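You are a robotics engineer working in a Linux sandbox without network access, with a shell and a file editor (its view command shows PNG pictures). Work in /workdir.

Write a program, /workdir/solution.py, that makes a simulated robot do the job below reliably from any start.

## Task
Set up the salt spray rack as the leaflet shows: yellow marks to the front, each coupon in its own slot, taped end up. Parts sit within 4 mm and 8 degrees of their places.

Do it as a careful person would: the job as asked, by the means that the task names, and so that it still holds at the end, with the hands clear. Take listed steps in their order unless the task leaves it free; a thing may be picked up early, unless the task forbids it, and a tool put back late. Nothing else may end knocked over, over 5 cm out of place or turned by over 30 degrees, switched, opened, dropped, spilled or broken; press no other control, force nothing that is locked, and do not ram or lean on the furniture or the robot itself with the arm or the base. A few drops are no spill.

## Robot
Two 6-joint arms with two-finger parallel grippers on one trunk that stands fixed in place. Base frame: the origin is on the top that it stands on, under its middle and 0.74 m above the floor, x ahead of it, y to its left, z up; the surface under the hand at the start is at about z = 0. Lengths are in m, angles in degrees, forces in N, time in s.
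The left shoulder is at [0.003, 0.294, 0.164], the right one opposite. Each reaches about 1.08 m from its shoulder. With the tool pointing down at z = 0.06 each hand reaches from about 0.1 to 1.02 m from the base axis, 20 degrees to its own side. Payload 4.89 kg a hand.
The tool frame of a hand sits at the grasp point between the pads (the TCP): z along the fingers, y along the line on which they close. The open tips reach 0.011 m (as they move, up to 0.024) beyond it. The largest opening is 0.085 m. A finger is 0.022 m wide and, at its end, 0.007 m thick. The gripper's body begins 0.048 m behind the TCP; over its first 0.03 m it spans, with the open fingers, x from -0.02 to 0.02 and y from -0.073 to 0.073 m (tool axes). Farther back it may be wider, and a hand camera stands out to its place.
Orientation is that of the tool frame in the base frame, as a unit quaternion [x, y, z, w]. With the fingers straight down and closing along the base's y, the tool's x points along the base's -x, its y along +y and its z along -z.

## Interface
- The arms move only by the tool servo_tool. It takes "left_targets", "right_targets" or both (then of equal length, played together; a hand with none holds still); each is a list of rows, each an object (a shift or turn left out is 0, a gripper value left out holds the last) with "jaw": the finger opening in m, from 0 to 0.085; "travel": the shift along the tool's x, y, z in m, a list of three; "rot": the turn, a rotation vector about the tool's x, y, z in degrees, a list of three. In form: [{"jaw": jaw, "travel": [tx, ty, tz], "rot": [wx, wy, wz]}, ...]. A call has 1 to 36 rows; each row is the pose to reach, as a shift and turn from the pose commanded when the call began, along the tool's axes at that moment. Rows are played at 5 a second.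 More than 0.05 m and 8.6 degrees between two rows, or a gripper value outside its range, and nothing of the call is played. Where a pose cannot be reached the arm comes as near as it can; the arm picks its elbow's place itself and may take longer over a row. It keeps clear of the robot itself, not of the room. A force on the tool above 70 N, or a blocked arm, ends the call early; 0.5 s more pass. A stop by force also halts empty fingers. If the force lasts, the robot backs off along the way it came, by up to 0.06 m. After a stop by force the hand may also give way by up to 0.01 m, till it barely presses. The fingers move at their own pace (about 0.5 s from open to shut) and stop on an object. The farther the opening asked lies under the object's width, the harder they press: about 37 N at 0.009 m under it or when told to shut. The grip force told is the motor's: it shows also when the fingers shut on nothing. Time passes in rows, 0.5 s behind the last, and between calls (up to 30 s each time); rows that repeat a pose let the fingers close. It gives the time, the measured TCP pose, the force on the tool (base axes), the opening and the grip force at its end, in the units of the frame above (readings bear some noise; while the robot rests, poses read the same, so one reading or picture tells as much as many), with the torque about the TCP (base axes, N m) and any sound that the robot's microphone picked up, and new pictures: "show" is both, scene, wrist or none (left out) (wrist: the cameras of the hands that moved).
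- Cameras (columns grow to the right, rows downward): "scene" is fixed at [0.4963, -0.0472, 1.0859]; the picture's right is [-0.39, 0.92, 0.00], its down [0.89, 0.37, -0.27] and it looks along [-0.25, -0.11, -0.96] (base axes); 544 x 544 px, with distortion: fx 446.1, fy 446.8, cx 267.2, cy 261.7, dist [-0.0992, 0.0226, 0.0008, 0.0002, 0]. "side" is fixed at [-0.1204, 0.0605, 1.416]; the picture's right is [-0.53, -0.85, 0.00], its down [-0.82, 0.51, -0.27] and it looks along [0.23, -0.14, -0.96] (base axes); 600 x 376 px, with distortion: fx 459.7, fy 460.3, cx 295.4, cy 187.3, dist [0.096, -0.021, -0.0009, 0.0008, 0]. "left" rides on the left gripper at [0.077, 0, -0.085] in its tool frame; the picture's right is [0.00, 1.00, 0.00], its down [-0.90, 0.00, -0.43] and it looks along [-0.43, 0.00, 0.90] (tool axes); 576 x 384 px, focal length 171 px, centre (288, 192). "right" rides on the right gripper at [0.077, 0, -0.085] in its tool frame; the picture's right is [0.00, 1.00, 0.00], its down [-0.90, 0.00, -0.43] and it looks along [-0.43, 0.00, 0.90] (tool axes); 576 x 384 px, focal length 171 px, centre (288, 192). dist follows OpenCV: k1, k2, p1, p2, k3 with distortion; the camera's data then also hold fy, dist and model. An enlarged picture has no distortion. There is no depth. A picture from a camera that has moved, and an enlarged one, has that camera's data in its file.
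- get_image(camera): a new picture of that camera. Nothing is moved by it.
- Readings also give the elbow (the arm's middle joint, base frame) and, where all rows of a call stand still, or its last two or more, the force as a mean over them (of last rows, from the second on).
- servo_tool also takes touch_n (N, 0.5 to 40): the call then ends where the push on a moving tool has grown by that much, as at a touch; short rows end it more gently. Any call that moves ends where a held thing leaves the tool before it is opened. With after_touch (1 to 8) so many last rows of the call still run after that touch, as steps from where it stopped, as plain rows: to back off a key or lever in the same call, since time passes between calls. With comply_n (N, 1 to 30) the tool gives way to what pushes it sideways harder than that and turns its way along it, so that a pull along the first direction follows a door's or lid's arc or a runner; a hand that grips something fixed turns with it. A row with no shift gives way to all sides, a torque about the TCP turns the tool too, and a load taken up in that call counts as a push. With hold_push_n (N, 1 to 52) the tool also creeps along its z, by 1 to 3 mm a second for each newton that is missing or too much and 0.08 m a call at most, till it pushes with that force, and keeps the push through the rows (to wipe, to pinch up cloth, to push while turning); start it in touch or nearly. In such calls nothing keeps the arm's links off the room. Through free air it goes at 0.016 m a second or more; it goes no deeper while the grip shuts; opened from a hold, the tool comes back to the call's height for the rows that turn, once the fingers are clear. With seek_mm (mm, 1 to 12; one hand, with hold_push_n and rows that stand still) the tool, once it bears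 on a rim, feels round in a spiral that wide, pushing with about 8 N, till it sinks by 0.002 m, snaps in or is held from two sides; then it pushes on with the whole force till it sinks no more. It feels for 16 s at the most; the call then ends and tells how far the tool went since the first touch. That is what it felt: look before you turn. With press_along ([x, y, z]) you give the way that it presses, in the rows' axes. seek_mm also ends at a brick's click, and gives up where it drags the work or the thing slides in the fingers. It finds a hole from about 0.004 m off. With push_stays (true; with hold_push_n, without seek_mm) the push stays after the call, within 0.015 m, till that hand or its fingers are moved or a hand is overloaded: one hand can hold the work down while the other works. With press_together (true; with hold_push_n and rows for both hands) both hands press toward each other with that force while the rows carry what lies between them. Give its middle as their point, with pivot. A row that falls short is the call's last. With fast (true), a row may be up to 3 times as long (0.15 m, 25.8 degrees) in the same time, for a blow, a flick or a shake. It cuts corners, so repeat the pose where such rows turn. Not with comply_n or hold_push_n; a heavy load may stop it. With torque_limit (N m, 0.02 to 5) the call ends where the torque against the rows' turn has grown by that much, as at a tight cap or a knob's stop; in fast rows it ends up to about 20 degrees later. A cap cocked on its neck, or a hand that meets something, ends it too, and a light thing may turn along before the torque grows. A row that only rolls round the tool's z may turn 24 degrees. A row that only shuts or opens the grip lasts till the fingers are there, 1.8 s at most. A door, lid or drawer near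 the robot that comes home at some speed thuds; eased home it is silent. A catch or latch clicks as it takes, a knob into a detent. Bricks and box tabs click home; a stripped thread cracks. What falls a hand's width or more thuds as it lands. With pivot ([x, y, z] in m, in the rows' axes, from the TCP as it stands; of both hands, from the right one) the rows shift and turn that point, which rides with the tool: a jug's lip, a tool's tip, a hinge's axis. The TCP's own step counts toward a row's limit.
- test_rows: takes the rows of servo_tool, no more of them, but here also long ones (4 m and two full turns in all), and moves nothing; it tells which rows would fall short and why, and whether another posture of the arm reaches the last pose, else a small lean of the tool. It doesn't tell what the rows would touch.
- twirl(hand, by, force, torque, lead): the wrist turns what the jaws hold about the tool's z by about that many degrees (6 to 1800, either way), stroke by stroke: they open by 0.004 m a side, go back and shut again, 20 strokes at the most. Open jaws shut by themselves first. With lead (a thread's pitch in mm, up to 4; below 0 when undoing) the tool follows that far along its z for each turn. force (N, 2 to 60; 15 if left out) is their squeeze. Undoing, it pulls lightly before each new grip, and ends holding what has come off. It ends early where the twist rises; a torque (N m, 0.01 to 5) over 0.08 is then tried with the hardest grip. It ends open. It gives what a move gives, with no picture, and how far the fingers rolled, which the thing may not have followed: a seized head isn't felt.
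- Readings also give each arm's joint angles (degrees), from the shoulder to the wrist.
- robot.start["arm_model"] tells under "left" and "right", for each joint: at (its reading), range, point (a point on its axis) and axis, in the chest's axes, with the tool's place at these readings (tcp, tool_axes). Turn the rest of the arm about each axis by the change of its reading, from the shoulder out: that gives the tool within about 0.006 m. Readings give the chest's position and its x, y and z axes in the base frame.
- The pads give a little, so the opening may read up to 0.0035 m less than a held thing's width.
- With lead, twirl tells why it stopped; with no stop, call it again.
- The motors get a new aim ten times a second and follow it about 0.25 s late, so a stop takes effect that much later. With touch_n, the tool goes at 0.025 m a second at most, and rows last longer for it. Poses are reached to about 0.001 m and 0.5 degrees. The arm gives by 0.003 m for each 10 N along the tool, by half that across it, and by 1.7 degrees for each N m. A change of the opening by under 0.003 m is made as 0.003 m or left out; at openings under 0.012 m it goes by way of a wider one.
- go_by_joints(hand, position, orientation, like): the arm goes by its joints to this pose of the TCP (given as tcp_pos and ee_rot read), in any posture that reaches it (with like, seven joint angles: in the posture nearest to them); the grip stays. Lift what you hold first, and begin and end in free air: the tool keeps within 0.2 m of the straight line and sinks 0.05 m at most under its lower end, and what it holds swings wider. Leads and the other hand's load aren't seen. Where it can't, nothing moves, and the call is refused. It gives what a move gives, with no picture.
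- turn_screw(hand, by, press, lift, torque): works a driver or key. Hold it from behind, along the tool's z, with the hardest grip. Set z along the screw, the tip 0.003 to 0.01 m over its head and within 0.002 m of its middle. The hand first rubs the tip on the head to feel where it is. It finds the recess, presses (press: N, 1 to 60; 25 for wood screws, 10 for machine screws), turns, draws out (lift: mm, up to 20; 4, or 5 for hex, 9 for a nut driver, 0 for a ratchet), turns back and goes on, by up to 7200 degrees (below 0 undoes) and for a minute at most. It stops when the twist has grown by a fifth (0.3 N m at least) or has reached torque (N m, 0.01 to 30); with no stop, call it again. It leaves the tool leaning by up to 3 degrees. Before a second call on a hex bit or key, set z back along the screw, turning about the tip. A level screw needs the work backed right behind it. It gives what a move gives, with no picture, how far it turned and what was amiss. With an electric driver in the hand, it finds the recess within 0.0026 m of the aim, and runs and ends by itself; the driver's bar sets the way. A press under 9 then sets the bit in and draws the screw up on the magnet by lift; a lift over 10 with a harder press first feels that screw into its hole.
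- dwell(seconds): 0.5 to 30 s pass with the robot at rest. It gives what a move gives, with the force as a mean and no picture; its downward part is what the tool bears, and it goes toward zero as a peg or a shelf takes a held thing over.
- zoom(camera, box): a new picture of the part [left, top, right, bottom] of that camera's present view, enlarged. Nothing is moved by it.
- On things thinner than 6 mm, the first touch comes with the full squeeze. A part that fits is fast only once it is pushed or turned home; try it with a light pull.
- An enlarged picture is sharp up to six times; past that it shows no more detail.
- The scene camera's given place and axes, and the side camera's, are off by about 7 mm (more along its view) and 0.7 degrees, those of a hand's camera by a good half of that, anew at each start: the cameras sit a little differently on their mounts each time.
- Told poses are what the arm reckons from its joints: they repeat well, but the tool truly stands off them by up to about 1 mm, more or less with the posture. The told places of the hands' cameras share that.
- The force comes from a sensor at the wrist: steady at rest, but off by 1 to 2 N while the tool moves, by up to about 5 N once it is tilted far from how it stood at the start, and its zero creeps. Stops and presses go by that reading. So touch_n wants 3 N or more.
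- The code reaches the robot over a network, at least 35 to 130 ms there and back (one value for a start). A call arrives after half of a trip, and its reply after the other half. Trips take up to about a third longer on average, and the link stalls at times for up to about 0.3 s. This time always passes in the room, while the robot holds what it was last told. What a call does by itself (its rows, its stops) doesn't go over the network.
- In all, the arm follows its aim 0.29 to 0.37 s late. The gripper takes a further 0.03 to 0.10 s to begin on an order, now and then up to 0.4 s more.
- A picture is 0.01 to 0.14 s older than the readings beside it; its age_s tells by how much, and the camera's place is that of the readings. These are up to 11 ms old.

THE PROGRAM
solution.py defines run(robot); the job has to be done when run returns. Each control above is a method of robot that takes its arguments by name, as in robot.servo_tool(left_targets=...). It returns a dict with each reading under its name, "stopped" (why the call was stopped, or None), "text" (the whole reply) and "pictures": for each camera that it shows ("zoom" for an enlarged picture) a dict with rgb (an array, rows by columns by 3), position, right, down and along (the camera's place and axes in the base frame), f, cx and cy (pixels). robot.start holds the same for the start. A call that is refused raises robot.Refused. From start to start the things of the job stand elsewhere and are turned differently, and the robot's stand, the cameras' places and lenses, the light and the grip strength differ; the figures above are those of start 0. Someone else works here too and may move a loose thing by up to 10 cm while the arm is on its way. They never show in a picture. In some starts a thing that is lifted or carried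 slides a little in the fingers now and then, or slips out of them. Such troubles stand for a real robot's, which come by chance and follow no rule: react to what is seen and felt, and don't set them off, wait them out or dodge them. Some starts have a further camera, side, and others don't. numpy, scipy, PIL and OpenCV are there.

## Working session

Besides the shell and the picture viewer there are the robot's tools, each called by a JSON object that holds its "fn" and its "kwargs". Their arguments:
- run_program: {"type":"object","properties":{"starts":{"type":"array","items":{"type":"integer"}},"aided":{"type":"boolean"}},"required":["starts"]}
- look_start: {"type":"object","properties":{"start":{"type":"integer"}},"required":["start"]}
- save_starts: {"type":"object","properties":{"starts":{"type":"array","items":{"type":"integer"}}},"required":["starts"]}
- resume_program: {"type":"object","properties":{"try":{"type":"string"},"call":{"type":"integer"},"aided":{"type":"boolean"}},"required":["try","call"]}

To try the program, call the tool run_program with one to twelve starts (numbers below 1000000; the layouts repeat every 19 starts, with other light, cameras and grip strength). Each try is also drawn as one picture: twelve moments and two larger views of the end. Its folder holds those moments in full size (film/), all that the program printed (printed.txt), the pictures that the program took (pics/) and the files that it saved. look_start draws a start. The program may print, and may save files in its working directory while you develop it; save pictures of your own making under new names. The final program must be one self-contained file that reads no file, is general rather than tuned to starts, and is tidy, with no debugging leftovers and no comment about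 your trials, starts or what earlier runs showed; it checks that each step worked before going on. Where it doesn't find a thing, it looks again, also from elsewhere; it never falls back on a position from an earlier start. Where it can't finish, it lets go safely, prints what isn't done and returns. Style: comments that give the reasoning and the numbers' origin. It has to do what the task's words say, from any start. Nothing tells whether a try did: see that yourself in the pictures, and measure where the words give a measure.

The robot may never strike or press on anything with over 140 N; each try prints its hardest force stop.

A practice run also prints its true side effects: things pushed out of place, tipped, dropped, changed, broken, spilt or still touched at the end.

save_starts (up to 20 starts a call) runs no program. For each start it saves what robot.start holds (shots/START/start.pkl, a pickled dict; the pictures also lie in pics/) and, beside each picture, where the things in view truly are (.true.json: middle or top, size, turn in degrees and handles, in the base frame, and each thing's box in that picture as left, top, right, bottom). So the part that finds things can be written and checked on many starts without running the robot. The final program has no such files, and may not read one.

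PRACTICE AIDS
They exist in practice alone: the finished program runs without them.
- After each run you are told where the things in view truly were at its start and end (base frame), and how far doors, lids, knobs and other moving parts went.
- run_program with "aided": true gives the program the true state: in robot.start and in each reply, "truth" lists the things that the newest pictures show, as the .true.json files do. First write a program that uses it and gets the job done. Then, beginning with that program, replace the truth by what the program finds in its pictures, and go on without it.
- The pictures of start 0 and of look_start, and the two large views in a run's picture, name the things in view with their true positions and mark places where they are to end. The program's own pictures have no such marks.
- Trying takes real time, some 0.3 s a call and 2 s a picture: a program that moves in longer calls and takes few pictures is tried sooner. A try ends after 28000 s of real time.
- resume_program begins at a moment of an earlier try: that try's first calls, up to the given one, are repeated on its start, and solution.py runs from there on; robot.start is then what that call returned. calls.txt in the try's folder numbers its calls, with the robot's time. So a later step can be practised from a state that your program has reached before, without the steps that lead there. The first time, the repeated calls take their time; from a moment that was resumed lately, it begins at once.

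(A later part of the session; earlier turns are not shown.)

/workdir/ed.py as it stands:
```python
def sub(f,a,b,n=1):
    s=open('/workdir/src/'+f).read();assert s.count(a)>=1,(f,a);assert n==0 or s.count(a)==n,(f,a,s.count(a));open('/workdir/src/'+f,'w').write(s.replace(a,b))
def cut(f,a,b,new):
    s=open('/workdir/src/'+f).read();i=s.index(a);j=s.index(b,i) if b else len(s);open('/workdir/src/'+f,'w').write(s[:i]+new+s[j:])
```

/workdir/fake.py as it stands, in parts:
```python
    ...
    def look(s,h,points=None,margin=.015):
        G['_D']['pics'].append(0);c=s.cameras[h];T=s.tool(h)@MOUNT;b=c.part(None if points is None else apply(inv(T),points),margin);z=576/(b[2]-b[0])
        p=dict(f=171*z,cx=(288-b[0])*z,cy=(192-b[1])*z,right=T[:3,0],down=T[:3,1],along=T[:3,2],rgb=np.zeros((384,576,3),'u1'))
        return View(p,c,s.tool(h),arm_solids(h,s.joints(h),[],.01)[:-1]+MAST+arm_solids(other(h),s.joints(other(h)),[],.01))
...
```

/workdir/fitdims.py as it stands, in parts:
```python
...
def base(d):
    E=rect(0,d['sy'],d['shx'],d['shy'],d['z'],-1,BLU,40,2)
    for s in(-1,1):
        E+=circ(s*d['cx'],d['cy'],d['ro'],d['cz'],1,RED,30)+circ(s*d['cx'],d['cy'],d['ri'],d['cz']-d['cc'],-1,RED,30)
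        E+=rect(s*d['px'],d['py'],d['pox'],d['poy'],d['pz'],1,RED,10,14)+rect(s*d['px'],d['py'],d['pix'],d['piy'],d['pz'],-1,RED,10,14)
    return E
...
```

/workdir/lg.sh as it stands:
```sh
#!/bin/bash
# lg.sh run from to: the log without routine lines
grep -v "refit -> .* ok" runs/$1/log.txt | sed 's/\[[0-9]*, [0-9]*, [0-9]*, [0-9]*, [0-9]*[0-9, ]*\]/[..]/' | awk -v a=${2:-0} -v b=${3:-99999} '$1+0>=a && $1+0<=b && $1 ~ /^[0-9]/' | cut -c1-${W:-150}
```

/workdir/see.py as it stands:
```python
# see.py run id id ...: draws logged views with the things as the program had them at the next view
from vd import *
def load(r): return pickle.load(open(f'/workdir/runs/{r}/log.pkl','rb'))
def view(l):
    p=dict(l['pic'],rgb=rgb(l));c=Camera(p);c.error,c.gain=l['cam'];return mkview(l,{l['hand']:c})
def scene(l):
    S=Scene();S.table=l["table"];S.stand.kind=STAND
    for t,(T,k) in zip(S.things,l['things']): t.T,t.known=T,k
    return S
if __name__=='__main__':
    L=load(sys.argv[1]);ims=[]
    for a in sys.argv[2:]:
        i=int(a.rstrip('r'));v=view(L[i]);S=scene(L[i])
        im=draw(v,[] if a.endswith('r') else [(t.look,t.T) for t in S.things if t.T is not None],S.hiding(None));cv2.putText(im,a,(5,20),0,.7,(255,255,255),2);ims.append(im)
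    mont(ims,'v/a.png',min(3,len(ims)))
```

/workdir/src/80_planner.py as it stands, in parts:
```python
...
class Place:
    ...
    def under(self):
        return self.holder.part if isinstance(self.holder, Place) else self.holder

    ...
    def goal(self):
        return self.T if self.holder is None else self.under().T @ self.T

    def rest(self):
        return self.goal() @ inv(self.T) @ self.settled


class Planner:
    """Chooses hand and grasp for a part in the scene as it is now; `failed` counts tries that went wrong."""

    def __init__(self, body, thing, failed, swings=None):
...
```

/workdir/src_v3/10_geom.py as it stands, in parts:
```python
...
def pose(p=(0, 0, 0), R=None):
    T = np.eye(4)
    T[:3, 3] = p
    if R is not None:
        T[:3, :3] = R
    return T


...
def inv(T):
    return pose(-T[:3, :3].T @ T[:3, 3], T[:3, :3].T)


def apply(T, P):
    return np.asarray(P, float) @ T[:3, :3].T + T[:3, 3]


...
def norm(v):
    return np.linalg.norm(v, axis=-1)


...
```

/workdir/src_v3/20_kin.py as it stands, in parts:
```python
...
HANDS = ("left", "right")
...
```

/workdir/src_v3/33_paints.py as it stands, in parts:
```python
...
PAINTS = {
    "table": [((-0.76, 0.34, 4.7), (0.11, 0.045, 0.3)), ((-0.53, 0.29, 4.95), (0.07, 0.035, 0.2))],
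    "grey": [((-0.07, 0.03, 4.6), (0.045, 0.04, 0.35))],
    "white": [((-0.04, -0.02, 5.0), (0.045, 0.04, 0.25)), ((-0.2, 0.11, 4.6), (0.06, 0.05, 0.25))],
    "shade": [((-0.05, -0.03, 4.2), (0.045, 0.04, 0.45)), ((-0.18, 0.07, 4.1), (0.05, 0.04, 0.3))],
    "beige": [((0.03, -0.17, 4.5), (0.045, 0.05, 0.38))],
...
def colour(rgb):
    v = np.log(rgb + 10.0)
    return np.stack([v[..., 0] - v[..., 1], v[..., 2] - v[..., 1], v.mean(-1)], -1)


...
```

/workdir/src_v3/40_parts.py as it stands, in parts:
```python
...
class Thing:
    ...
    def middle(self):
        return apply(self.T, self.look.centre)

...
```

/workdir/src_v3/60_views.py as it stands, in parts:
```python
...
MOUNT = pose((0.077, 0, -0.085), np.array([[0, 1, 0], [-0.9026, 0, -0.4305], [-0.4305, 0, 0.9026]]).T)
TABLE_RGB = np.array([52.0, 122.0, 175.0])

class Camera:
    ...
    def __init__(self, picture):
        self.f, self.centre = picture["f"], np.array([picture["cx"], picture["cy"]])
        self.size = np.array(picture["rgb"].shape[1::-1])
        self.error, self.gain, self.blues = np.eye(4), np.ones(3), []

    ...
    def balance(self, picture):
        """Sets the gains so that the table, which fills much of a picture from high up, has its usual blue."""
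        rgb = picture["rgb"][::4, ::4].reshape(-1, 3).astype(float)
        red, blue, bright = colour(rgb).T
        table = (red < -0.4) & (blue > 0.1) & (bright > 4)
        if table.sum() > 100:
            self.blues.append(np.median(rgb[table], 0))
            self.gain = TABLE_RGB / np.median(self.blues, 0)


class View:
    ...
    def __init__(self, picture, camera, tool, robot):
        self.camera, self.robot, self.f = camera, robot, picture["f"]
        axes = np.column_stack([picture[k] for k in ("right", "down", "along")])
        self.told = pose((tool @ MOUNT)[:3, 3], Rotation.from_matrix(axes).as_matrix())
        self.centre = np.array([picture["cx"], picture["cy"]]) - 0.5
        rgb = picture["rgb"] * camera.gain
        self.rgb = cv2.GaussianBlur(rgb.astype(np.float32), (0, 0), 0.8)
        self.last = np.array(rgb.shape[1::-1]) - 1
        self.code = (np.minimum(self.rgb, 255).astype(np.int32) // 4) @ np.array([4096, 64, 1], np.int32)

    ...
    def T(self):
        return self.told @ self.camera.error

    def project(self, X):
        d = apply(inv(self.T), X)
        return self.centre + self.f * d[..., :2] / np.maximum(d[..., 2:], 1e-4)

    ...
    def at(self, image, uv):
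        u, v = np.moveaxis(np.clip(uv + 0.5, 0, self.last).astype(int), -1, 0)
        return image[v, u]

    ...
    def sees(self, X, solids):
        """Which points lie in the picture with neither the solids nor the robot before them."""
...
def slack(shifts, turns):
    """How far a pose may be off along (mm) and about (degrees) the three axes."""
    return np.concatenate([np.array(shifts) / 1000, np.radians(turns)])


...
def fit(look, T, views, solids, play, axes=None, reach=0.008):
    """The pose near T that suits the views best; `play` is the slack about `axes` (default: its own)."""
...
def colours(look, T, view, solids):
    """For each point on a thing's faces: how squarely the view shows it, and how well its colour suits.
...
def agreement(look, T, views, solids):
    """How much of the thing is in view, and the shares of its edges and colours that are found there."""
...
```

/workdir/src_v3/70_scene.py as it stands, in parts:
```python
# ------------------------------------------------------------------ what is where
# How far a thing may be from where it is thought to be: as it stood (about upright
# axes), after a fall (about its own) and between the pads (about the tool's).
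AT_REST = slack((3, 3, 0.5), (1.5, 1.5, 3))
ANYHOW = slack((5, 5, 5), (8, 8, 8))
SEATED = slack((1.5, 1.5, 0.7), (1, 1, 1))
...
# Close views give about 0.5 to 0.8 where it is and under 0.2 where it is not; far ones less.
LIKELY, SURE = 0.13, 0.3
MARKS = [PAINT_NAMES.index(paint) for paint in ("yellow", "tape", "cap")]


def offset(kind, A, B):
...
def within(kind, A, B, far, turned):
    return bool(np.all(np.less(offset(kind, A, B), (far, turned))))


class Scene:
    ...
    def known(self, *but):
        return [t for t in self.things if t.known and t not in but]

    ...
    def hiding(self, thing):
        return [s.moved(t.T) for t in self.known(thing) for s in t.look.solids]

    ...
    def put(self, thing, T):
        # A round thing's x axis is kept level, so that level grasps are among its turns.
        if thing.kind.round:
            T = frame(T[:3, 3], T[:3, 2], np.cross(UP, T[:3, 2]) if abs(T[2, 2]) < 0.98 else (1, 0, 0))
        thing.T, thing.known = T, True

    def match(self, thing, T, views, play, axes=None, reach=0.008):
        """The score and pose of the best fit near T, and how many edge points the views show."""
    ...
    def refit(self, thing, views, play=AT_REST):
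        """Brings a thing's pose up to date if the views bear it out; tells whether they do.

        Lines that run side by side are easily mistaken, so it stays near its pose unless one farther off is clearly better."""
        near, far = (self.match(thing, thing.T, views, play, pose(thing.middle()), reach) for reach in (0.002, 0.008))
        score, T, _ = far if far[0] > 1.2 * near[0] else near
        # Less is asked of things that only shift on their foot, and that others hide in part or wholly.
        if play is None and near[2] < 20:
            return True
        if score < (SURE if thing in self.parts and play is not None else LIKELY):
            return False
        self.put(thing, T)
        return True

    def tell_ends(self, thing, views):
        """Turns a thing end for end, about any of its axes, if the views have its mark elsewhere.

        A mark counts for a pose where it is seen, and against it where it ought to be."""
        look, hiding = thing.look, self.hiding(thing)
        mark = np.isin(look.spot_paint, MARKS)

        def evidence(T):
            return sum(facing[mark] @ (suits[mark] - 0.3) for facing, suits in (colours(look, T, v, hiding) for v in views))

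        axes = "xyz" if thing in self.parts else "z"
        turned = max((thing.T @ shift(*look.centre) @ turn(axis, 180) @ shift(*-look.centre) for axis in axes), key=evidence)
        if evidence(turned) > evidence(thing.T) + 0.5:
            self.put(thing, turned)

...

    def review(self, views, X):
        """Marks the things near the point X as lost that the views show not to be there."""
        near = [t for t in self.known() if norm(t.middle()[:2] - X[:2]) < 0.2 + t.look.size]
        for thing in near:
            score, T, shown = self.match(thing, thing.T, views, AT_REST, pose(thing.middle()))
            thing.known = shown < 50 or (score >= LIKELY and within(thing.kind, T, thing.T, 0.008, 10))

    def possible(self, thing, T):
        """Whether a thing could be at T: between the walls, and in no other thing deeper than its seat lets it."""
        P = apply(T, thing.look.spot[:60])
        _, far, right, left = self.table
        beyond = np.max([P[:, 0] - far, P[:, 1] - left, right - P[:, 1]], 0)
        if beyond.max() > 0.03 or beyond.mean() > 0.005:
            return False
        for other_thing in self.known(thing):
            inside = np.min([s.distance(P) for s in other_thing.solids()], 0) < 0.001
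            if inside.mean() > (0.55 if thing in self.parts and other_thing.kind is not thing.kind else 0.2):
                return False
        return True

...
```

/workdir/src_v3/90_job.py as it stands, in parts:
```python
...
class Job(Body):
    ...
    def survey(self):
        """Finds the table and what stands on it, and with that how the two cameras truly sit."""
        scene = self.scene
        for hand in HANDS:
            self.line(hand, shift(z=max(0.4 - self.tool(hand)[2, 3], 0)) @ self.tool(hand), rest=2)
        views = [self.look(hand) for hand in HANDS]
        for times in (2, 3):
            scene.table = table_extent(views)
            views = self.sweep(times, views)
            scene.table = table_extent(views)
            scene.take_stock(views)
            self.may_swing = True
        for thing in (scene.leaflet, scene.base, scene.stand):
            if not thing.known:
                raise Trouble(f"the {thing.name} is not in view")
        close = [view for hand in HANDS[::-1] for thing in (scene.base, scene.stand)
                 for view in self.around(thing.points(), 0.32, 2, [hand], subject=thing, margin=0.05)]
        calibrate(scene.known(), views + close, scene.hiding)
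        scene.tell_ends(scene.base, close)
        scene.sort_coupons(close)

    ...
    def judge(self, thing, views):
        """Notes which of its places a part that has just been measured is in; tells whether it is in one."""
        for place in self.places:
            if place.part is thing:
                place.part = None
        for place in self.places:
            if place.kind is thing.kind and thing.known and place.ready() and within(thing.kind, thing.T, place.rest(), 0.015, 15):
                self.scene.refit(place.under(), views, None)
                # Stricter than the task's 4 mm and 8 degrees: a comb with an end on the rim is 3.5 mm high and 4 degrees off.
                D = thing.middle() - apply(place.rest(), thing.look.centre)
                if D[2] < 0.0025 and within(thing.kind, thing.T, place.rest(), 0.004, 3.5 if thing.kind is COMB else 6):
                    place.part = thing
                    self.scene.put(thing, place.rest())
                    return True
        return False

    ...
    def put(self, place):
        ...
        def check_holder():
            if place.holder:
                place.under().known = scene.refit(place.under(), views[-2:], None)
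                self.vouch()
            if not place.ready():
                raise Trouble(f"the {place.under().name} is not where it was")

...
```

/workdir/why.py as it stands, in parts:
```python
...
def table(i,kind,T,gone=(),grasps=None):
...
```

View /workdir/v/a.png

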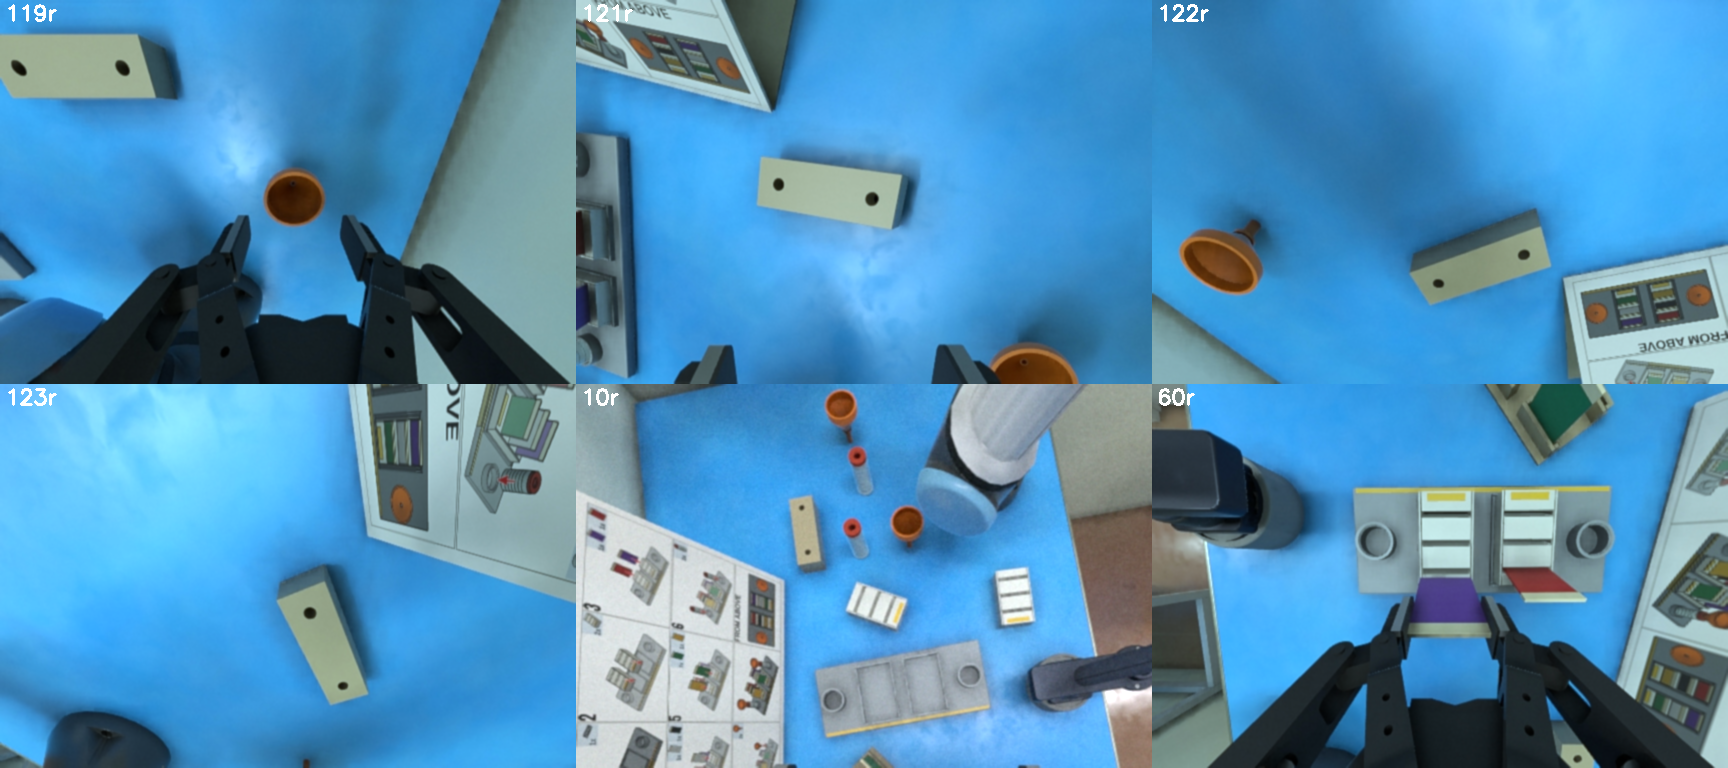

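```bash
cd /workdir && export OMP_NUM_THREADS=1 && cat > wb.py <<'E'
from see import *
def go(r):
    L=load(r);out=[]
    first=next(i for i,l in enumerate(L) if all(k for _,k in l['things'][10:]))
    S=scene(L[first])
    for h in HANDS:
        acc={};tab=[]
        gain=[l for l in L[:first] if l['hand']==h][-1]['cam'][1]
        for l in L[:first]:
            if l['hand']!=h: continue
            e=[m for m in L[first:] if m['hand']==h]
            l=dict(l,cam=(e[0]['cam'][0] if e else l['cam'][0],gain));v=view(l)
            for t in S.things[:6]:
                X=apply(t.T,t.look.spot);up=(t.look.spot_normal@t.T[:3,:3].T)[:,2]>.4
                f,_=colours(t.look,t.T,v,S.hiding(t));m=(f>.4)&up&(t.look.spot_paint==t.look.spot_paint[up][0]*0+np.bincount(t.look.spot_paint).argmax())
                acc.setdefault(t.name,[]).append(v.at(v.rgb,v.project(X[m])))
            if l['T'][2,3]>.29:
                px=v.rgb[::4,::4].reshape(-1,3);c=colour(px);tab.append(px[(c[:,0]<-.4)&(c[:,1]>.1)&(c[:,2]>4)])
        tab=np.vstack(tab);c=colour(tab);lo=tab[c[:,0]<np.percentile(c[:,0],30)]
        out.append((r,h,{k:np.median(colour(np.vstack(a)),0) if len(np.vstack(a)) else np.full(3,np.nan) for k,a in acc.items()},np.median(c,0),np.median(colour(lo),0)))
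    return out
from multiprocessing import Pool
rs=[os.path.basename(p) for p in sorted(glob.glob('runs/018_*')+glob.glob('runs/017_*'))]
with Pool(2) as p: R=sum(p.map(go,rs,1),[])
np.set_printoptions(precision=2,suppress=True,floatmode='fixed',sign=' ')
for r,h,d,t,lo in R: print(f'{r[-7:]:8}{h[0]}',*[d[k] for k in ('base','comb','stand','leaflet')],lo)
for k in ('base','comb','stand','rest','leaflet'):
    A=np.array([x[2][k] for x in R]);B=np.array([x[2]['base'] for x in R]);C=np.array([x[4] for x in R]);print(k,np.nanmean(A,0).round(3),'sd',np.nanstd(A,0).round(3),'vs base',np.nanstd(A-B,0).round(3),'vs low table',np.nanstd(A-C,0).round(3))
E
python3 wb.py
```

```text
start14 l [-0.09  0.04  4.83] [-0.06 -0.01  5.26] [ 0.00 -0.13  4.44] [-0.06  0.01  5.05] [-0.83  0.36  4.75]
start14 r [-0.09  0.03  4.74] [-0.06 -0.02  5.25] [ 0.00 -0.15  4.39] [-0.06 -0.01  5.09] [-0.82  0.34  4.69]
start16 l [-0.12  0.06  4.78] [-0.09  0.02  5.21] [-0.02 -0.11  4.54] [-0.08  0.02  5.06] [-0.84  0.36  4.71]
start16 r [-0.11  0.07  4.70] [-0.08  0.02  5.19] [-0.00 -0.12  4.54] [-0.08  0.02  5.03] [-0.82  0.36  4.70]
start17 l [-0.11  0.04  4.70] [-0.08 -0.01  5.18] [-0.01 -0.14  4.51] [-0.08  0.00  5.05] [-0.84  0.35  4.71]
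start17 r [-0.11  0.04  4.60] [-0.08 -0.01  5.22] [-0.00 -0.16  4.39] [-0.08  0.01  5.04] [-0.83  0.35  4.70]
_start2 l [-0.10  0.03  4.81] [-0.07 -0.02  5.17] [ 0.00 -0.14  4.53] [-0.07 -0.01  5.05] [-0.83  0.36  4.73]
_start2 r [-0.10  0.04  4.78] [-0.07 -0.01  5.15] [ 0.00 -0.15  4.52] [-0.07 -0.00  5.01] [-0.81  0.36  4.67]
_start6 l [-0.15  0.06  4.81] [-0.11 -0.00  5.15] [-0.05 -0.12  4.48] [-0.11  0.02  5.11] [-0.87  0.37  4.75]
_start6 r [-0.11  0.05  4.76] [-0.08 -0.01  5.18] [-0.01 -0.14  4.51] [-0.08  0.00  5.12] [-0.81  0.34  4.66]
_start9 l [-0.09  0.06  4.84] [-0.07  0.01  5.13] [-0.00 -0.12  4.43] [-0.07  0.02  5.03] [-0.82  0.36  4.75]
_start9 r [-0.09  0.06  4.78] [-0.06  0.00  5.11] [-0.00 -0.12  4.40] [-0.06  0.02  4.97] [-0.81  0.36  4.70]
_start1 l [-0.08  0.04  4.77] [-0.05 -0.01  5.17] [ 0.02 -0.13  4.51] [-0.04  0.00  5.00] [-0.81  0.35  4.72]
_start1 r [-0.08  0.03  4.73] [-0.04 -0.02  5.25] [ 0.03 -0.16  4.52] [-0.03 -0.01  5.06] [-0.82  0.35  4.69]
start10 l [-0.12  0.06  4.76] [-0.08  0.01  5.23] [-0.02 -0.11  4.49] [-0.08  0.02  5.01] [-0.85  0.37  4.68]
start10 r [-0.08  0.04  4.85] [-0.03 -0.01  5.27] [ 0.02 -0.15  4.38] [-0.03 -0.00  5.13] [-0.83  0.35  4.73]
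start11 l [-0.08  0.02  4.83] [-0.04 -0.04  5.28] [ 0.02 -0.16  4.56] [-0.03 -0.03  5.14] [-0.82  0.34  4.70]
start11 r [-0.09  0.03  4.77] [-0.06 -0.03  5.13] [ 0.01 -0.16  4.50] [-0.05 -0.01  5.07] [-0.84  0.35  4.69]
start13 l [-0.15  0.04  4.79] [-0.12 -0.02  5.09] [-0.04 -0.12  4.45] [-0.11  0.00  5.04] [-0.85  0.35  4.71]
start13 r [-0.06  0.04  4.84] [-0.04 -0.01  5.16] [ 0.03 -0.14  4.42] [-0.03  0.00  5.05] [-0.79  0.35  4.70]
start15 l [-0.12  0.06  4.78] [-0.09  0.01  5.14] [-0.02 -0.11  4.45] [-0.08  0.02  5.09] [-0.81  0.37  4.73]
start15 r [-0.10  0.04  4.82] [-0.06 -0.02  5.20] [ 0.00 -0.14  4.51] [-0.06  0.01  5.10] [-0.84  0.35  4.70]
start18 l [-0.10  0.05  4.78] [-0.07 -0.00  5.23] [-0.01 -0.11  4.49] [-0.07  0.01  5.01] [-0.80  0.35  4.74]
start18 r [-0.09  0.05  4.79] [-0.06  0.01  5.24] [-0.00 -0.13  4.45] [-0.06  0.01  5.03] [-0.81  0.36  4.67]
_start3 l [-0.08  0.04  4.84] [-0.04 -0.02  5.22] [ 0.02 -0.13  4.51] [-0.03 -0.01  5.12] [-0.81  0.36  4.73]
_start3 r [-0.10  0.03  4.78] [-0.06 -0.04  5.14] [ 0.00 -0.16  4.43] [-0.06 -0.02  5.02] [-0.82  0.34  4.69]
_start4 l [-0.13  0.04  4.62] [-0.10  0.00  5.07] [-0.04 -0.11  4.46] [-0.09  0.02  4.99] [-0.82  0.36  4.68]
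_start4 r [-0.07  0.03  4.74] [-0.04 -0.02  5.16] [ 0.03 -0.16  4.36] [-0.03  0.00  5.08] [-0.79  0.35  4.69]
_start5 l [-0.11  0.06  4.80] [-0.07 -0.00  5.14] [-0.01 -0.11  4.51] [-0.06  0.01  5.05] [-0.84  0.36  4.72]
_start5 r [-0.09  0.07  4.80] [-0.05  0.00  5.14] [ 0.01 -0.12  4.42] [-0.05  0.01  5.08] [-0.81  0.36  4.73]
_start7 l [-0.07  0.04  4.86] [-0.03 -0.01  5.30] [ 0.03 -0.13  4.64] [-0.03  0.01  5.10] [-0.81  0.36  4.73]
_start7 r [-0.19  0.05  4.71] [-0.16 -0.00  5.21] [-0.07 -0.15  4.57] [-0.16  0.01  5.10] [-0.88  0.34  4.71]
_start9 l [-0.10  0.06  4.81] [-0.07  0.00  5.10] [-0.00 -0.12  4.43] [-0.07  0.02  5.03] [-0.82  0.35  4.75]
_start9 r [-0.09  0.05  4.82] [-0.06 -0.01  5.10] [ 0.00 -0.13  4.48] [-0.07  0.01  5.03] [-0.82  0.35  4.70]
base [-0.10  0.05  4.78] sd [ 0.03  0.01  0.06] vs base [ 0.00  0.00  0.00] vs low table [ 0.02  0.01  0.05]
comb [-0.07 -0.01  5.18] sd [ 0.03  0.01  0.06] vs base [ 0.01  0.00  0.08] vs low table [ 0.02  0.01  0.06]
stand [-0.00 -0.13  4.48] sd [ 0.02  0.02  0.06] vs base [ 0.01  0.01  0.08] vs low table [ 0.02  0.01  0.06]
rest [-0.00 -0.16  4.92] sd [ 0.03  0.03  0.05] vs base [ 0.01  0.02  0.07] vs low table [ 0.02  0.02  0.05]
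leaflet [-0.07  0.00  5.06] sd [ 0.03  0.01  0.04] vs base [ 0.01  0.01  0.06] vs low table [ 0.02  0.01  0.05]
```

```bash
cd /workdir && export OMP_NUM_THREADS=1 && python3 - <<'E'
from ed import *
sub('60_views.py','''TABLE_RGB = np.array([52.0, 122.0, 175.0])''','''# The table and the top of the base in the light that PAINTS are given for.
TABLE_RGB, BASE_RGB = np.array([52.0, 122.0, 175.0]), np.array([100.0, 111.0, 117.0])''')
sub('60_views.py','''        self.error, self.gain, self.blues = np.eye(4), np.ones(3), []''','''        self.error, self.gain, self.blues, self.whitened = np.eye(4), np.ones(3), [], False''')
sub('60_views.py','''        if table.sum() > 100:
            self.blues.append(np.median(rgb[table], 0))
            self.gain = TABLE_RGB / np.median(self.blues, 0)
''','''        if table.sum() > 100 and not self.whitened:
            self.blues.append(np.median(rgb[table], 0))
            self.gain = TABLE_RGB / np.median(self.blues, 0)

    def whiten(self, views, base, solids):
        """Sets the hue for good by the base's grey top, for glare makes the table paler than it is."""
        X, greys = apply(base.T, base.look.spot[base.look.spot_normal[:, 2] > 0.9]), []
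        for view in views:
            if view.camera is self:
                greys += list(view.at(view.rgb, view.project(X[view.sees(X, solids)])) / view.gain)
        if len(greys) > 50:
            hue = BASE_RGB / np.median(greys, 0)
            self.gain, self.whitened = hue * self.gain[1] / hue[1], True
''')
sub('60_views.py','''        self.camera, self.robot, self.f = camera, robot, picture["f"]''','''        self.camera, self.robot, self.f, self.gain = camera, robot, picture["f"], camera.gain''')
sub('60_views.py','''        rgb = picture["rgb"] * camera.gain''','''        rgb = picture["rgb"] * self.gain''')
sub('90_job.py','''        scene.tell_ends(scene.base, close)
''','''        for camera in self.cameras.values():
            camera.whiten(close, scene.base, scene.hiding(scene.base))
        scene.tell_ends(scene.base, close)
''')
cut('70_scene.py','''    def review(''','''    def possible''','''    def review(self, views, X):
        """Marks the things near the point X as lost that the views show not to be there."""
        for thing in [t for t in self.known() if norm(t.middle()[:2] - X[:2]) < 0.2 + t.look.size]:
            hiding = self.hiding(thing)
            near = fit(thing.look, thing.T, views, hiding, AT_REST, pose(thing.middle()), 0.002)
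            shown, edges, _ = agreement(thing.look, near, views, hiding)
            if shown >= 50 and edges < IN_PLACE:
                score, T, _ = self.match(thing, thing.T, views, AT_REST, pose(thing.middle()))
                thing.known = score >= SURE and within(thing.kind, T, thing.T, 0.008, 10)

''')
sub('70_scene.py','''LIKELY, SURE = 0.13, 0.3
''','''LIKELY, SURE = 0.13, 0.3
# Of its edges alone a thing has over 0.32 borne out where it is, and mostly under 0.2 where it is not.
IN_PLACE = 0.27
''')
E
grep -n "brass" runs/018_start11/log.txt | head -20; W=170 ./lg.sh 018_start11 560 720 | head -70
```

```text
18: 203.6   refit -> brass ok 0.67 [23, 24, 25, 26, 27, 28, 29, 30] [392, 274, 42] tilt 1 yaw 105 ERR [-0.2  0.6  0.1] true tilt 0 yaw -75 
35:          brass True [392, 274, 42] tilt 1 yaw 105 ERR [-0.2  0.6  0.1] true tilt 0 yaw -75
142: 534.6  pick brass right cost 0.7 g0 w50 lean 1/20  call 296
143: 540.0   refit -> brass ok 0.60 [88] [390, 273, 42] tilt 0 yaw 105 ERR [-1.7  0.4 -0.1] true tilt 0 yaw -75 
144: 551.0   refit -> brass ok 0.54 [88, 89] [391, 274, 41] tilt 0 yaw -75 ERR [-1.5  0.6 -0.6] true tilt 0 yaw -75 
146: 555.3  put brass  call 312
211: 692.4   TROUBLE the brass does not go in
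214: 692.4   put brass ASIDE call 443
221: 728.7    refit -> brass ok 0.78 [138] [347, 178, 42] tilt 0 yaw 106 ERR [-1.1  0.5 -0.4] true tilt 0 yaw -74 
222: 728.7    inspect brass
223: 741.1     find -> brass True 0.62 [139, 140, 141] [348, 177, 42] tilt 0 yaw 105 ERR [0.2 0.5 0.2] true tilt 0 yaw -74 
224: 741.1     refit -> brass ok 0.62 [139, 140, 141] [348, 177, 42] tilt 0 yaw 105 ERR [0.2 0.5 0.2] true tilt 0 yaw -74 
235: 777.2  pick brass left cost 0.5 g0 w50 lean 0/20  call 488
236: 785.9   refit -> brass ok 0.77 [149] [348, 177, 42] tilt 1 yaw 106 ERR [-0.1  0.5  0.1] true tilt 0 yaw -74 
237: 796.9   refit -> brass ok 0.72 [149, 150] [348, 177, 42] tilt 1 yaw 106 ERR [0.1 0.5 0.1] true tilt 0 yaw -74 
239: 801.3  put brass  call 504
246: 820.6   refit -> brass ok 0.72 [155] [248, -22, 58] tilt 23 yaw -91 ERR [0.1 0.8 0.4] true tilt 23 yaw -91 
 561.4   held 0.69 [91]  [ 0.  0. -0.] [0. 0. 0.]  [-1.7  0.8 -0.1] true tilt 20 yaw -90
 566.1   held 0.67 [93]  [-0.4  0.1 -0.1] [ 0.1 -0.2 -0.1]  [-1.8  0.7  0.1] true tilt 21 yaw -90
 571.9   insert True short by 28.9 call 324
 571.9   held 0.64 [94]  [0. 0. 0.] [-0. -0.  0.]  [-2.1  0.6 -0.2] true tilt 20 yaw -91
 583.7   post_witness -> True [0.1, 0.03, 0.23] 
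 583.7   anchor comb 0.22 [ 0.5  0.6 -0.9]
 583.7   held 0.67 [96, 97]  [ 0.6 -0.1 -0.7] [ 0.  -0.2 -0.1]  [-1.   0.4  0.2] true tilt 20 yaw -91
 588.4   anchor comb 0.47 [-7.2  0.5 -1.2]
 588.4   held 0.61 [98, 99] SLID [-2.6  1.   3.7] [-0.2  1.2  0.2]  [-4.4 -0.2 -2. ] true tilt 20 yaw -91
 594.8   insert True short by 26.0 call 344
 594.8   anchor comb 0.49 [-7.7  0.9 -0. ]
 594.8   held 0.59 [100, 101]  [ 0.2 -0.1 -1. ] [ 0.1 -1.   0. ]  [-3.6 -0.6 -1.1] true tilt 21 yaw -90
 600.7   anchor comb 0.52 [-7.2  0.7 -0.4]
 600.7   held 0.63 [102, 103]  [ 0.4 -0.2  0.2] [0.1 0.8 0.2]  [-3.4 -0.7 -1.3] true tilt 20 yaw -90
 607.0   insert True short by 26.4 call 356
 607.0   anchor comb 0.46 [-7.7  0.7  0. ]
 607.0   held 0.60 [104, 105]  [-0.8  0.3 -0.4] [-0.4 -1.9 -0. ]  [-4.3 -0.8 -1.6] true tilt 21 yaw -90
 612.6   anchor comb 0.55 [-7.6  0.7 -0.2]
 612.6   held 0.59 [106, 107]  [ 0.4 -0.   0.4] [ 0.1  1.3 -0. ]  [-3.6 -0.1 -2. ] true tilt 19 yaw -91
 619.0   insert True short by 26.6 call 368
 619.0   anchor comb 0.14 [-0.6  1.   0.7]
 619.0   held 0.64 [108, 109] SLID [ 3.1 -0.9 -3.7] [ 0.4 -1.3  0. ]  [0.2 0.1 1. ] true tilt 21 yaw -90
 624.4   anchor comb 0.41 [-7.9  0.7 -0. ]
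 624.4   held 0.57 [110, 111] SLID [-3.   0.7  3.6] [-0.6  1.1 -0.4]  [-3.8 -0.3 -1.9] true tilt 19 yaw -91
 631.2   insert True short by 26.9 call 380
 631.2   anchor comb 0.51 [-7.3  0.8 -0.5]
 631.2   held 0.59 [112, 113]  [ 0.  0. -0.] [-0.  0.  0.]  [-3.9  0.1 -1.6] true tilt 21 yaw -91
 636.8   anchor comb 0.52 [-7.2  0.6 -0.6]
 636.8   held 0.63 [114, 115]  [-0. -0.  0.] [-0.  0.  0.]  [-4.1 -0.2 -1.5] true tilt 21 yaw -91
 643.2   insert True short by 26.5 call 392
 643.2   anchor comb 0.13 [0. 0. 0.]
 643.2   held 0.67 [116, 117] SLID [ 2.3 -0.7 -3. ] [ 0.1 -1.5  0.1]  [-0.7  0.9  1. ] true tilt 22 yaw -91
 648.5   anchor comb 0.43 [-7.6  0.6 -0.4]
 648.5   held 0.62 [118, 119] SLID [-3.   1.1  3.5] [0.  0.9 0.2]  [-4.3 -0.5 -1.3] true tilt 20 yaw -91
 655.9   insert True short by 26.4 call 404
 655.9   anchor comb 0.47 [-7.8  0.6 -0.2]
 655.9   held 0.59 [120, 121]  [0. 0. 0.] [-0.  0.  0.]  [-3.8 -0.  -1.9] true tilt 21 yaw -90
 661.4   anchor comb 0.54 [-7.5  0.5 -0.6]
 661.4   held 0.60 [122, 123]  [ 0. -0. -0.] [ 0.  0. -0.]  [-4.5 -0.2 -2.1] true tilt 21 yaw -90
 667.8   insert True short by 25.9 call 416
 667.8   anchor comb 0.10 [0. 0. 0.]
 667.8   held 0.69 [124, 125] SLID [ 3.1 -1.  -3.5] [-0.1 -1.3  0. ]  [-0.8  0.6  0.9] true tilt 21 yaw -91
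 672.8   anchor comb 0.44 [-7.2  0.4 -0.9]
 672.8   held 0.63 [126, 127] SLID [-3.1  1.   3.4] [ 0.   0.8 -0.1]  [-4.1 -0.4 -2.4] true tilt 20 yaw -91
 680.1   insert True short by 26.1 call 428
 680.1   anchor comb 0.12 [0. 0. 0.]
 680.1   held 0.68 [128, 129] SLID [ 2.9 -1.  -3.5] [-0.1 -1.2  0.1]  [-0.7  0.9  0. ] true tilt 21 yaw -91
 685.6   anchor comb 0.49 [-7.6  0.6 -0.5]
 685.6   held 0.61 [130, 131] SLID [-3.   0.9  3.3] [-0.   0.8 -0.2]  [-4.2 -0.6 -1.7] true tilt 20 yaw -90
 690.6   insert True short by 26.6 call 439
 690.6   anchor comb 0.54 [-8.2  0.8 -0.2]
 690.6   held 0.58 [132, 133]  [-0.  0.  0.] [ 0.  0. -0.]  [-4.2 -0.1 -1.7] true tilt 21 yaw -91
 692.4   TROUBLE the brass does not go in
 692.4  recover call 442
 692.4   held 0.66 [134] SLID [ 2.2 -1.  -2.4] [ 0.2 -0.8 -0.1]  [-1.   0.5 -0.1] true tilt 21 yaw -91
 692.4   put brass ASIDE call 443
 713.3    held 0.60 [135]  [-0. -0.  0.] [-0.  0. -0.]  [-1.   0.5 -0.2] true tilt 0 yaw -75
 713.3    GONE ['base'] [136]
 718.0    held 0.73 [137]  [0. 0. 0.] [ 0.  0. -0.]  [-1.1 -0.1 -0.4] true tilt 0 yaw -75
```

```bash
cd /workdir && export OMP_NUM_THREADS=1 && python3 see.py 018_start11 93 94 97 98 99 109 93r 99r 136; sed -n 1,40p runs/018_start11/log.txt | cut -c1-220 | grep -E "survey|base|comb"; awk '$1>555 && $1<600' runs/018_start11/log.txt | grep refit | cut -c1-150
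```

```text
   0.0  survey 
  37.0   find -> base True 0.44 [0, 1, 2, 3, 4, 5, 6, 7, 8, 9, 10] [267, -66, 17] tilt 0 yaw -91 ERR [0.1 0.7 0. ] true tilt 0 yaw -91 
  37.0   find -> comb True 0.63 [0, 1, 2, 3, 4, 5, 6, 7, 8, 9, 10] [328, -547, 13] tilt 0 yaw 112 ERR [-0.7 -0.4  0.2] true tilt 0 yaw 112 
  37.0   find -> comb True 0.56 [0, 1, 2, 3, 4, 5, 6, 7, 8, 9, 10] [67, -176, 13] tilt 0 yaw 174 ERR [0.  0.7 0.2] true tilt 0 yaw 174 
 203.6  survey -> table [-0.08, 0.74, -0.725, 0.61] left [ 0.8  1.4 -4.3 -0.1  0.  -0.3] right [-2.3 -2.  -2.3  0.3 -0.5  0. ]
          base True [267, -67, 17] tilt 0 yaw -91 ERR [0.2 0.2 0. ] true tilt 0 yaw -91
          comb True [329, -547, 13] tilt 0 yaw 112 ERR [-0.2  0.1  0.2] true tilt 0 yaw 112
          comb True [67, -177, 13] tilt 0 yaw 174 ERR [ 0.  -0.   0.2] true tilt 0 yaw 174
 203.6  pick comb left cost 1.6 g0 w58 lean 0/0  call 82
 219.3   refit -> comb ok 0.72 [32] [68, -177, 13] tilt 0 yaw 174 ERR [ 0.9 -0.3  0.5] true tilt 0 yaw 174 
 231.6   refit -> comb ok 0.66 [32, 33] [68, -177, 13] tilt 0 yaw 174 ERR [ 0.7 -0.4  0.5] true tilt 0 yaw 174 
 561.4   refit -> base ok 0.37 [91, 92] [267, -66, 17] tilt 0 yaw -91 ERR [-0.1  0.6  0. ] true tilt 0 yaw -91 
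 561.4   refit -> comb ok 0.22 [91, 92] [267, -22, 31] tilt 0 yaw -91 ERR [-0.7  0.7  0.1] true tilt 0 yaw -91 
 566.1   refit -> comb ok 0.20 [92, 93] [260, -22, 31] tilt 0 yaw -91 ERR [-7.9  0.9  0.1] true tilt 0 yaw -91 
 588.4   refit -> comb ok 0.27 [93, 98] [261, -22, 31] tilt 0 yaw -91 ERR [-7.1  0.7  0.1] true tilt 0 yaw -91 
```

View /workdir/v/a.png

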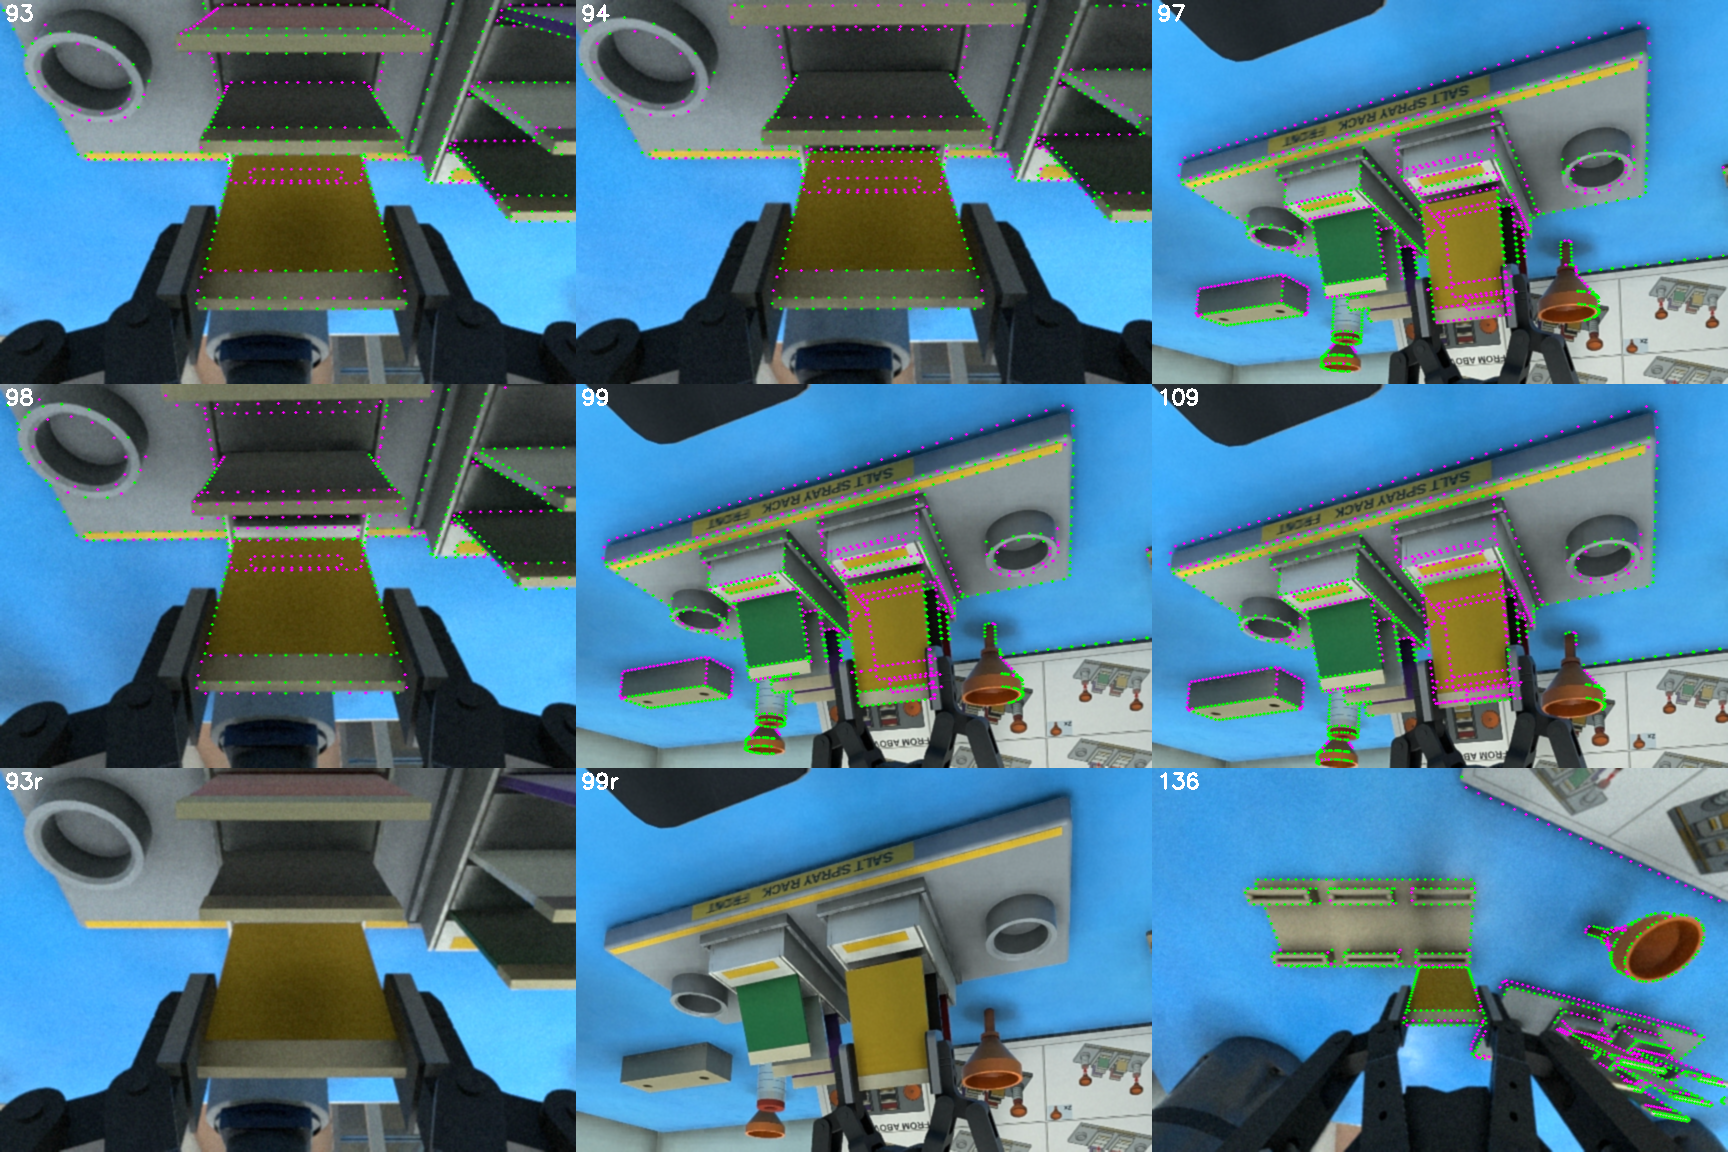

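```bash
cd /workdir && python3 - <<'E'
import re,glob,numpy as np
for k in ('comb','collector','base'):
    E=[]
    for f in sorted(glob.glob('runs/01[78]_*/log.txt')):
        for l in open(f):
            m=re.match(r'\s*([\d.]+)\s+refit -> '+k+r' (ok|FAILED) ([\d.]+) \[[^\]]*\] \[(-?\d+), (-?\d+), (-?\d+)\].*ERR \[([^\]]*)\]',l)
            if m and (k=='base' or int(m[6])>(28 if k=='comb' else 52)):
                e=np.array(m[7].split(),float);E.append(np.hypot(*e[:2]))
                if E[-1]>2.2 or m[2]=='FAILED': print(f[5:16],m[1],k,m[2],m[3],e)
    print(k,len(E),np.percentile(E,[50,90,99]))
E
grep -E "insert True short by (1[0-9]|[2-9][0-9])" runs/01[78]_*/log.txt | grep -v start11 | cut -c1-100; W=150 ./lg.sh 018_start11 890 935
```

```text
017_start2/ 563.4 comb FAILED 0.09 [0.3 0.3 0.1]
017_start6/ 530.0 comb ok 0.27 [-2.   1.4  0.1]
017_start6/ 535.2 comb ok 0.22 [-2.   1.5  0.1]
018_start11 566.1 comb ok 0.20 [-7.9  0.9  0.1]
018_start11 588.4 comb ok 0.27 [-7.1  0.7  0.1]
018_start11 600.7 comb ok 0.31 [-7.1  0.6  0.1]
018_start11 612.6 comb ok 0.26 [-7.4  0.6  0.1]
018_start11 624.4 comb ok 0.29 [-7.7  0.7  0.1]
018_start11 636.8 comb ok 0.29 [-7.8  0.5  0.1]
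018_start11 648.5 comb ok 0.30 [-8.   0.4  0.1]
018_start11 661.4 comb ok 0.32 [-8.   0.5  0.1]
018_start11 672.8 comb ok 0.27 [-8.   0.7  0.1]
018_start11 685.6 comb ok 0.36 [-8.4  0.7  0.1]
018_start13 480.5 comb ok 0.52 [-2.2 -0.6  0.1]
018_start7/ 556.1 comb FAILED 0.11 [-0.6 -0.1  0.1]
comb 352 [0.7        1.45602198 7.97995822]
017_start16 744.2 collector ok 0.67 [-0.7  3.9 -1.5]
017_start6/ 740.9 collector ok 0.64 [-2.3  1.3 -0.8]
017_start9/ 933.7 collector ok 0.68 [-0.8  2.2 -0.7]
collector 136 [1.03679683 1.48464829 2.53660882]
base 430 [0.67082039 1.34201295 1.68912185]
runs/017_start16/log.txt: 293.6   insert True short by 12.1 call 137
 903.6   held 0.56 [168]  [-1.5 -0.1  0.7] [-0.   0.3 -0. ]  [ 0.7  0.9 -0.4] true tilt 0 yaw -19
 908.6   held 0.59 [170]  [ 0. -0. -0.] [-0. -0. -0.]  [-0.1  1.3  0.3] true tilt 0 yaw -19
 914.7   insert True short by 19.7 call 578
 914.7   held 0.55 [171]  [ 0. -0.  0.] [ 0. -0.  0.]  [ 0.2  1.2 -0.1] true tilt 0 yaw -19
 920.5   post_witness -> True [0.39, -0.09, 0.17] 
 920.5   anchor base 0.34 [ 2.9 -0.7  0.5]
 920.5   held 0.47 [173, 174]  [-0. -0. -0.] [ 0. -0.  0.]  [0.5 0.9 0.4] true tilt 0 yaw -19
 926.1   anchor base 0.37 [ 2.9 -0.7  0.6]
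 926.1   held 0.47 [175, 176]  [0. 0. 0.] [-0.  0.  0.]  [0.4 0.9 0.2] true tilt 0 yaw -19
```

```bash
cd /workdir && export OMP_NUM_THREADS=1 && python3 - <<'E'
from ed import *
sub('70_scene.py','''# How far a thing may be from where it is thought to be: as it stood (about upright
# axes), after a fall (about its own) and between the pads (about the tool's).
AT_REST = slack((3, 3, 0.5), (1.5, 1.5, 3))
''','''# How far a thing may be from where it is thought to be: as it stood or in its seat (about
# upright axes), after a fall (about its own) and between the pads (about the tool's).
AT_REST = slack((3, 3, 0.5), (1.5, 1.5, 3))
CAPTIVE = slack((0.8, 0.8, 0), (0, 0, 0.8))
''')
cut('70_scene.py','''        score, T, _ = far if''','''        self.put(thing, T)
        return True

    def tell_ends''','''        score, T, _ = far if far[0] > 1.2 * near[0] else near
        if score < (SURE if thing in self.parts else LIKELY):
            return False
''')
sub('70_scene.py','''    def tell_ends(''','''    def confirm(self, thing, T, views):
        """Fits a holder that can only be close to T; tells whether it may be there, for others often hide most of it."""
        score, fitted, shown = self.match(thing, T, views, CAPTIVE, pose(apply(T, thing.look.centre)), 0.002)
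        self.put(thing, fitted if score >= LIKELY else T)
        return score >= LIKELY or shown < 50

    def tell_ends(''')
sub('80_planner.py','''    def rest(self):
        return self.goal() @ inv(self.T) @ self.settled
''','''    def rest(self):
        return self.goal() @ inv(self.T) @ self.settled

    def holder_pose(self):
        """A part that holds another has under a millimetre of play in its own place."""
        return self.holder.rest() if isinstance(self.holder, Place) else self.holder.T
''')
sub('90_job.py','''                self.scene.refit(place.under(), views, None)
''','''                self.scene.confirm(place.under(), place.holder_pose(), views)
''')
sub('90_job.py','''place.under().known = scene.refit(place.under(), views[-2:], None)''','''place.under().known = scene.confirm(place.under(), place.holder_pose(), views[-2:])''')
E
grep -n "refit(.*None" src/*.py; python3 - <<'E'
import pickle,glob,numpy as np
# how far do seated combs / collectors truly stand from their seats?
for f in sorted(glob.glob('runs/018_*/log.pkl')):
    L=pickle.load(open(f,'rb'));tr=L[-1]['truth'];b=tr['base'][0];a=np.radians(b['yaw']);R=np.array([[np.cos(a),np.sin(a)],[-np.sin(a),np.cos(a)]])
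    print(f[5:16],*[(R@(np.array(x['centre'][:2])-b['centre'][:2])*1e3).round(1) for k in('comb','collector') for x in tr.get(k,[])],[round(x['yaw']-b['yaw'],1) for x in tr.get('comb',[])],[x['tilt'] for x in tr.get('collector',[])])
E
```

```text
018_start1/ [-44.4  -0.5] [43.7 -0.7] [126.1   0.7] [-125.2   -0.4] [0.0, 0.0] [0, 0]
018_start10 [44.  -0.5] [-44.   -0.5] [124.1   0.3] [-125.1   -0.4] [0.0, 0.0] [0, 0]
018_start11 [44.   0.8] [-44.   -0.8] [125.    1.2] [-124.    -0.2] [1.0, 0.0] [0, 0]
018_start13 [-44.   -0.5] [44.   0.5] [-126.1    0.4] [125.1  -0.4] [0.0, 0.0] [0, 0]
018_start15 [45.   0.4] [-43.1   0.7] [126.1   0.6] [-125.2    1.4] [0.0, 0.0] [0, 0]
018_start18 [44.  -0.2] [-45.    0.2] [-126.    -0.2] [125.    0.2] [0.0, 0.0] [0, 0]
018_start3/ [44.  -1.1] [-44.1   0.1] [-125.3    0.7] [125.3  -0.7] [0.0, 0.0] [0, 0]
018_start4/ [-44.   -0.2] [44.  -0.8] [125.   -1.2] [-125.     0.2] [0.0, 0.0] [0, 0]
018_start5/ [-43.   1.] [45. -0.] [126.  -0.] [-125.    0.] [0.0, 0.0] [0, 0]
018_start7/ [-44.   -1.2] [43.  -0.8] [124.   -0.2] [-125.    -0.8] [0.0, 0.0] [0, 0]
018_start9/ [-43.9  -0.6] [43.5 -1.3] [124.1  -0.7] [-1.253e+02 -1.000e-01] [0.0, 0.0] [0, 0]
```

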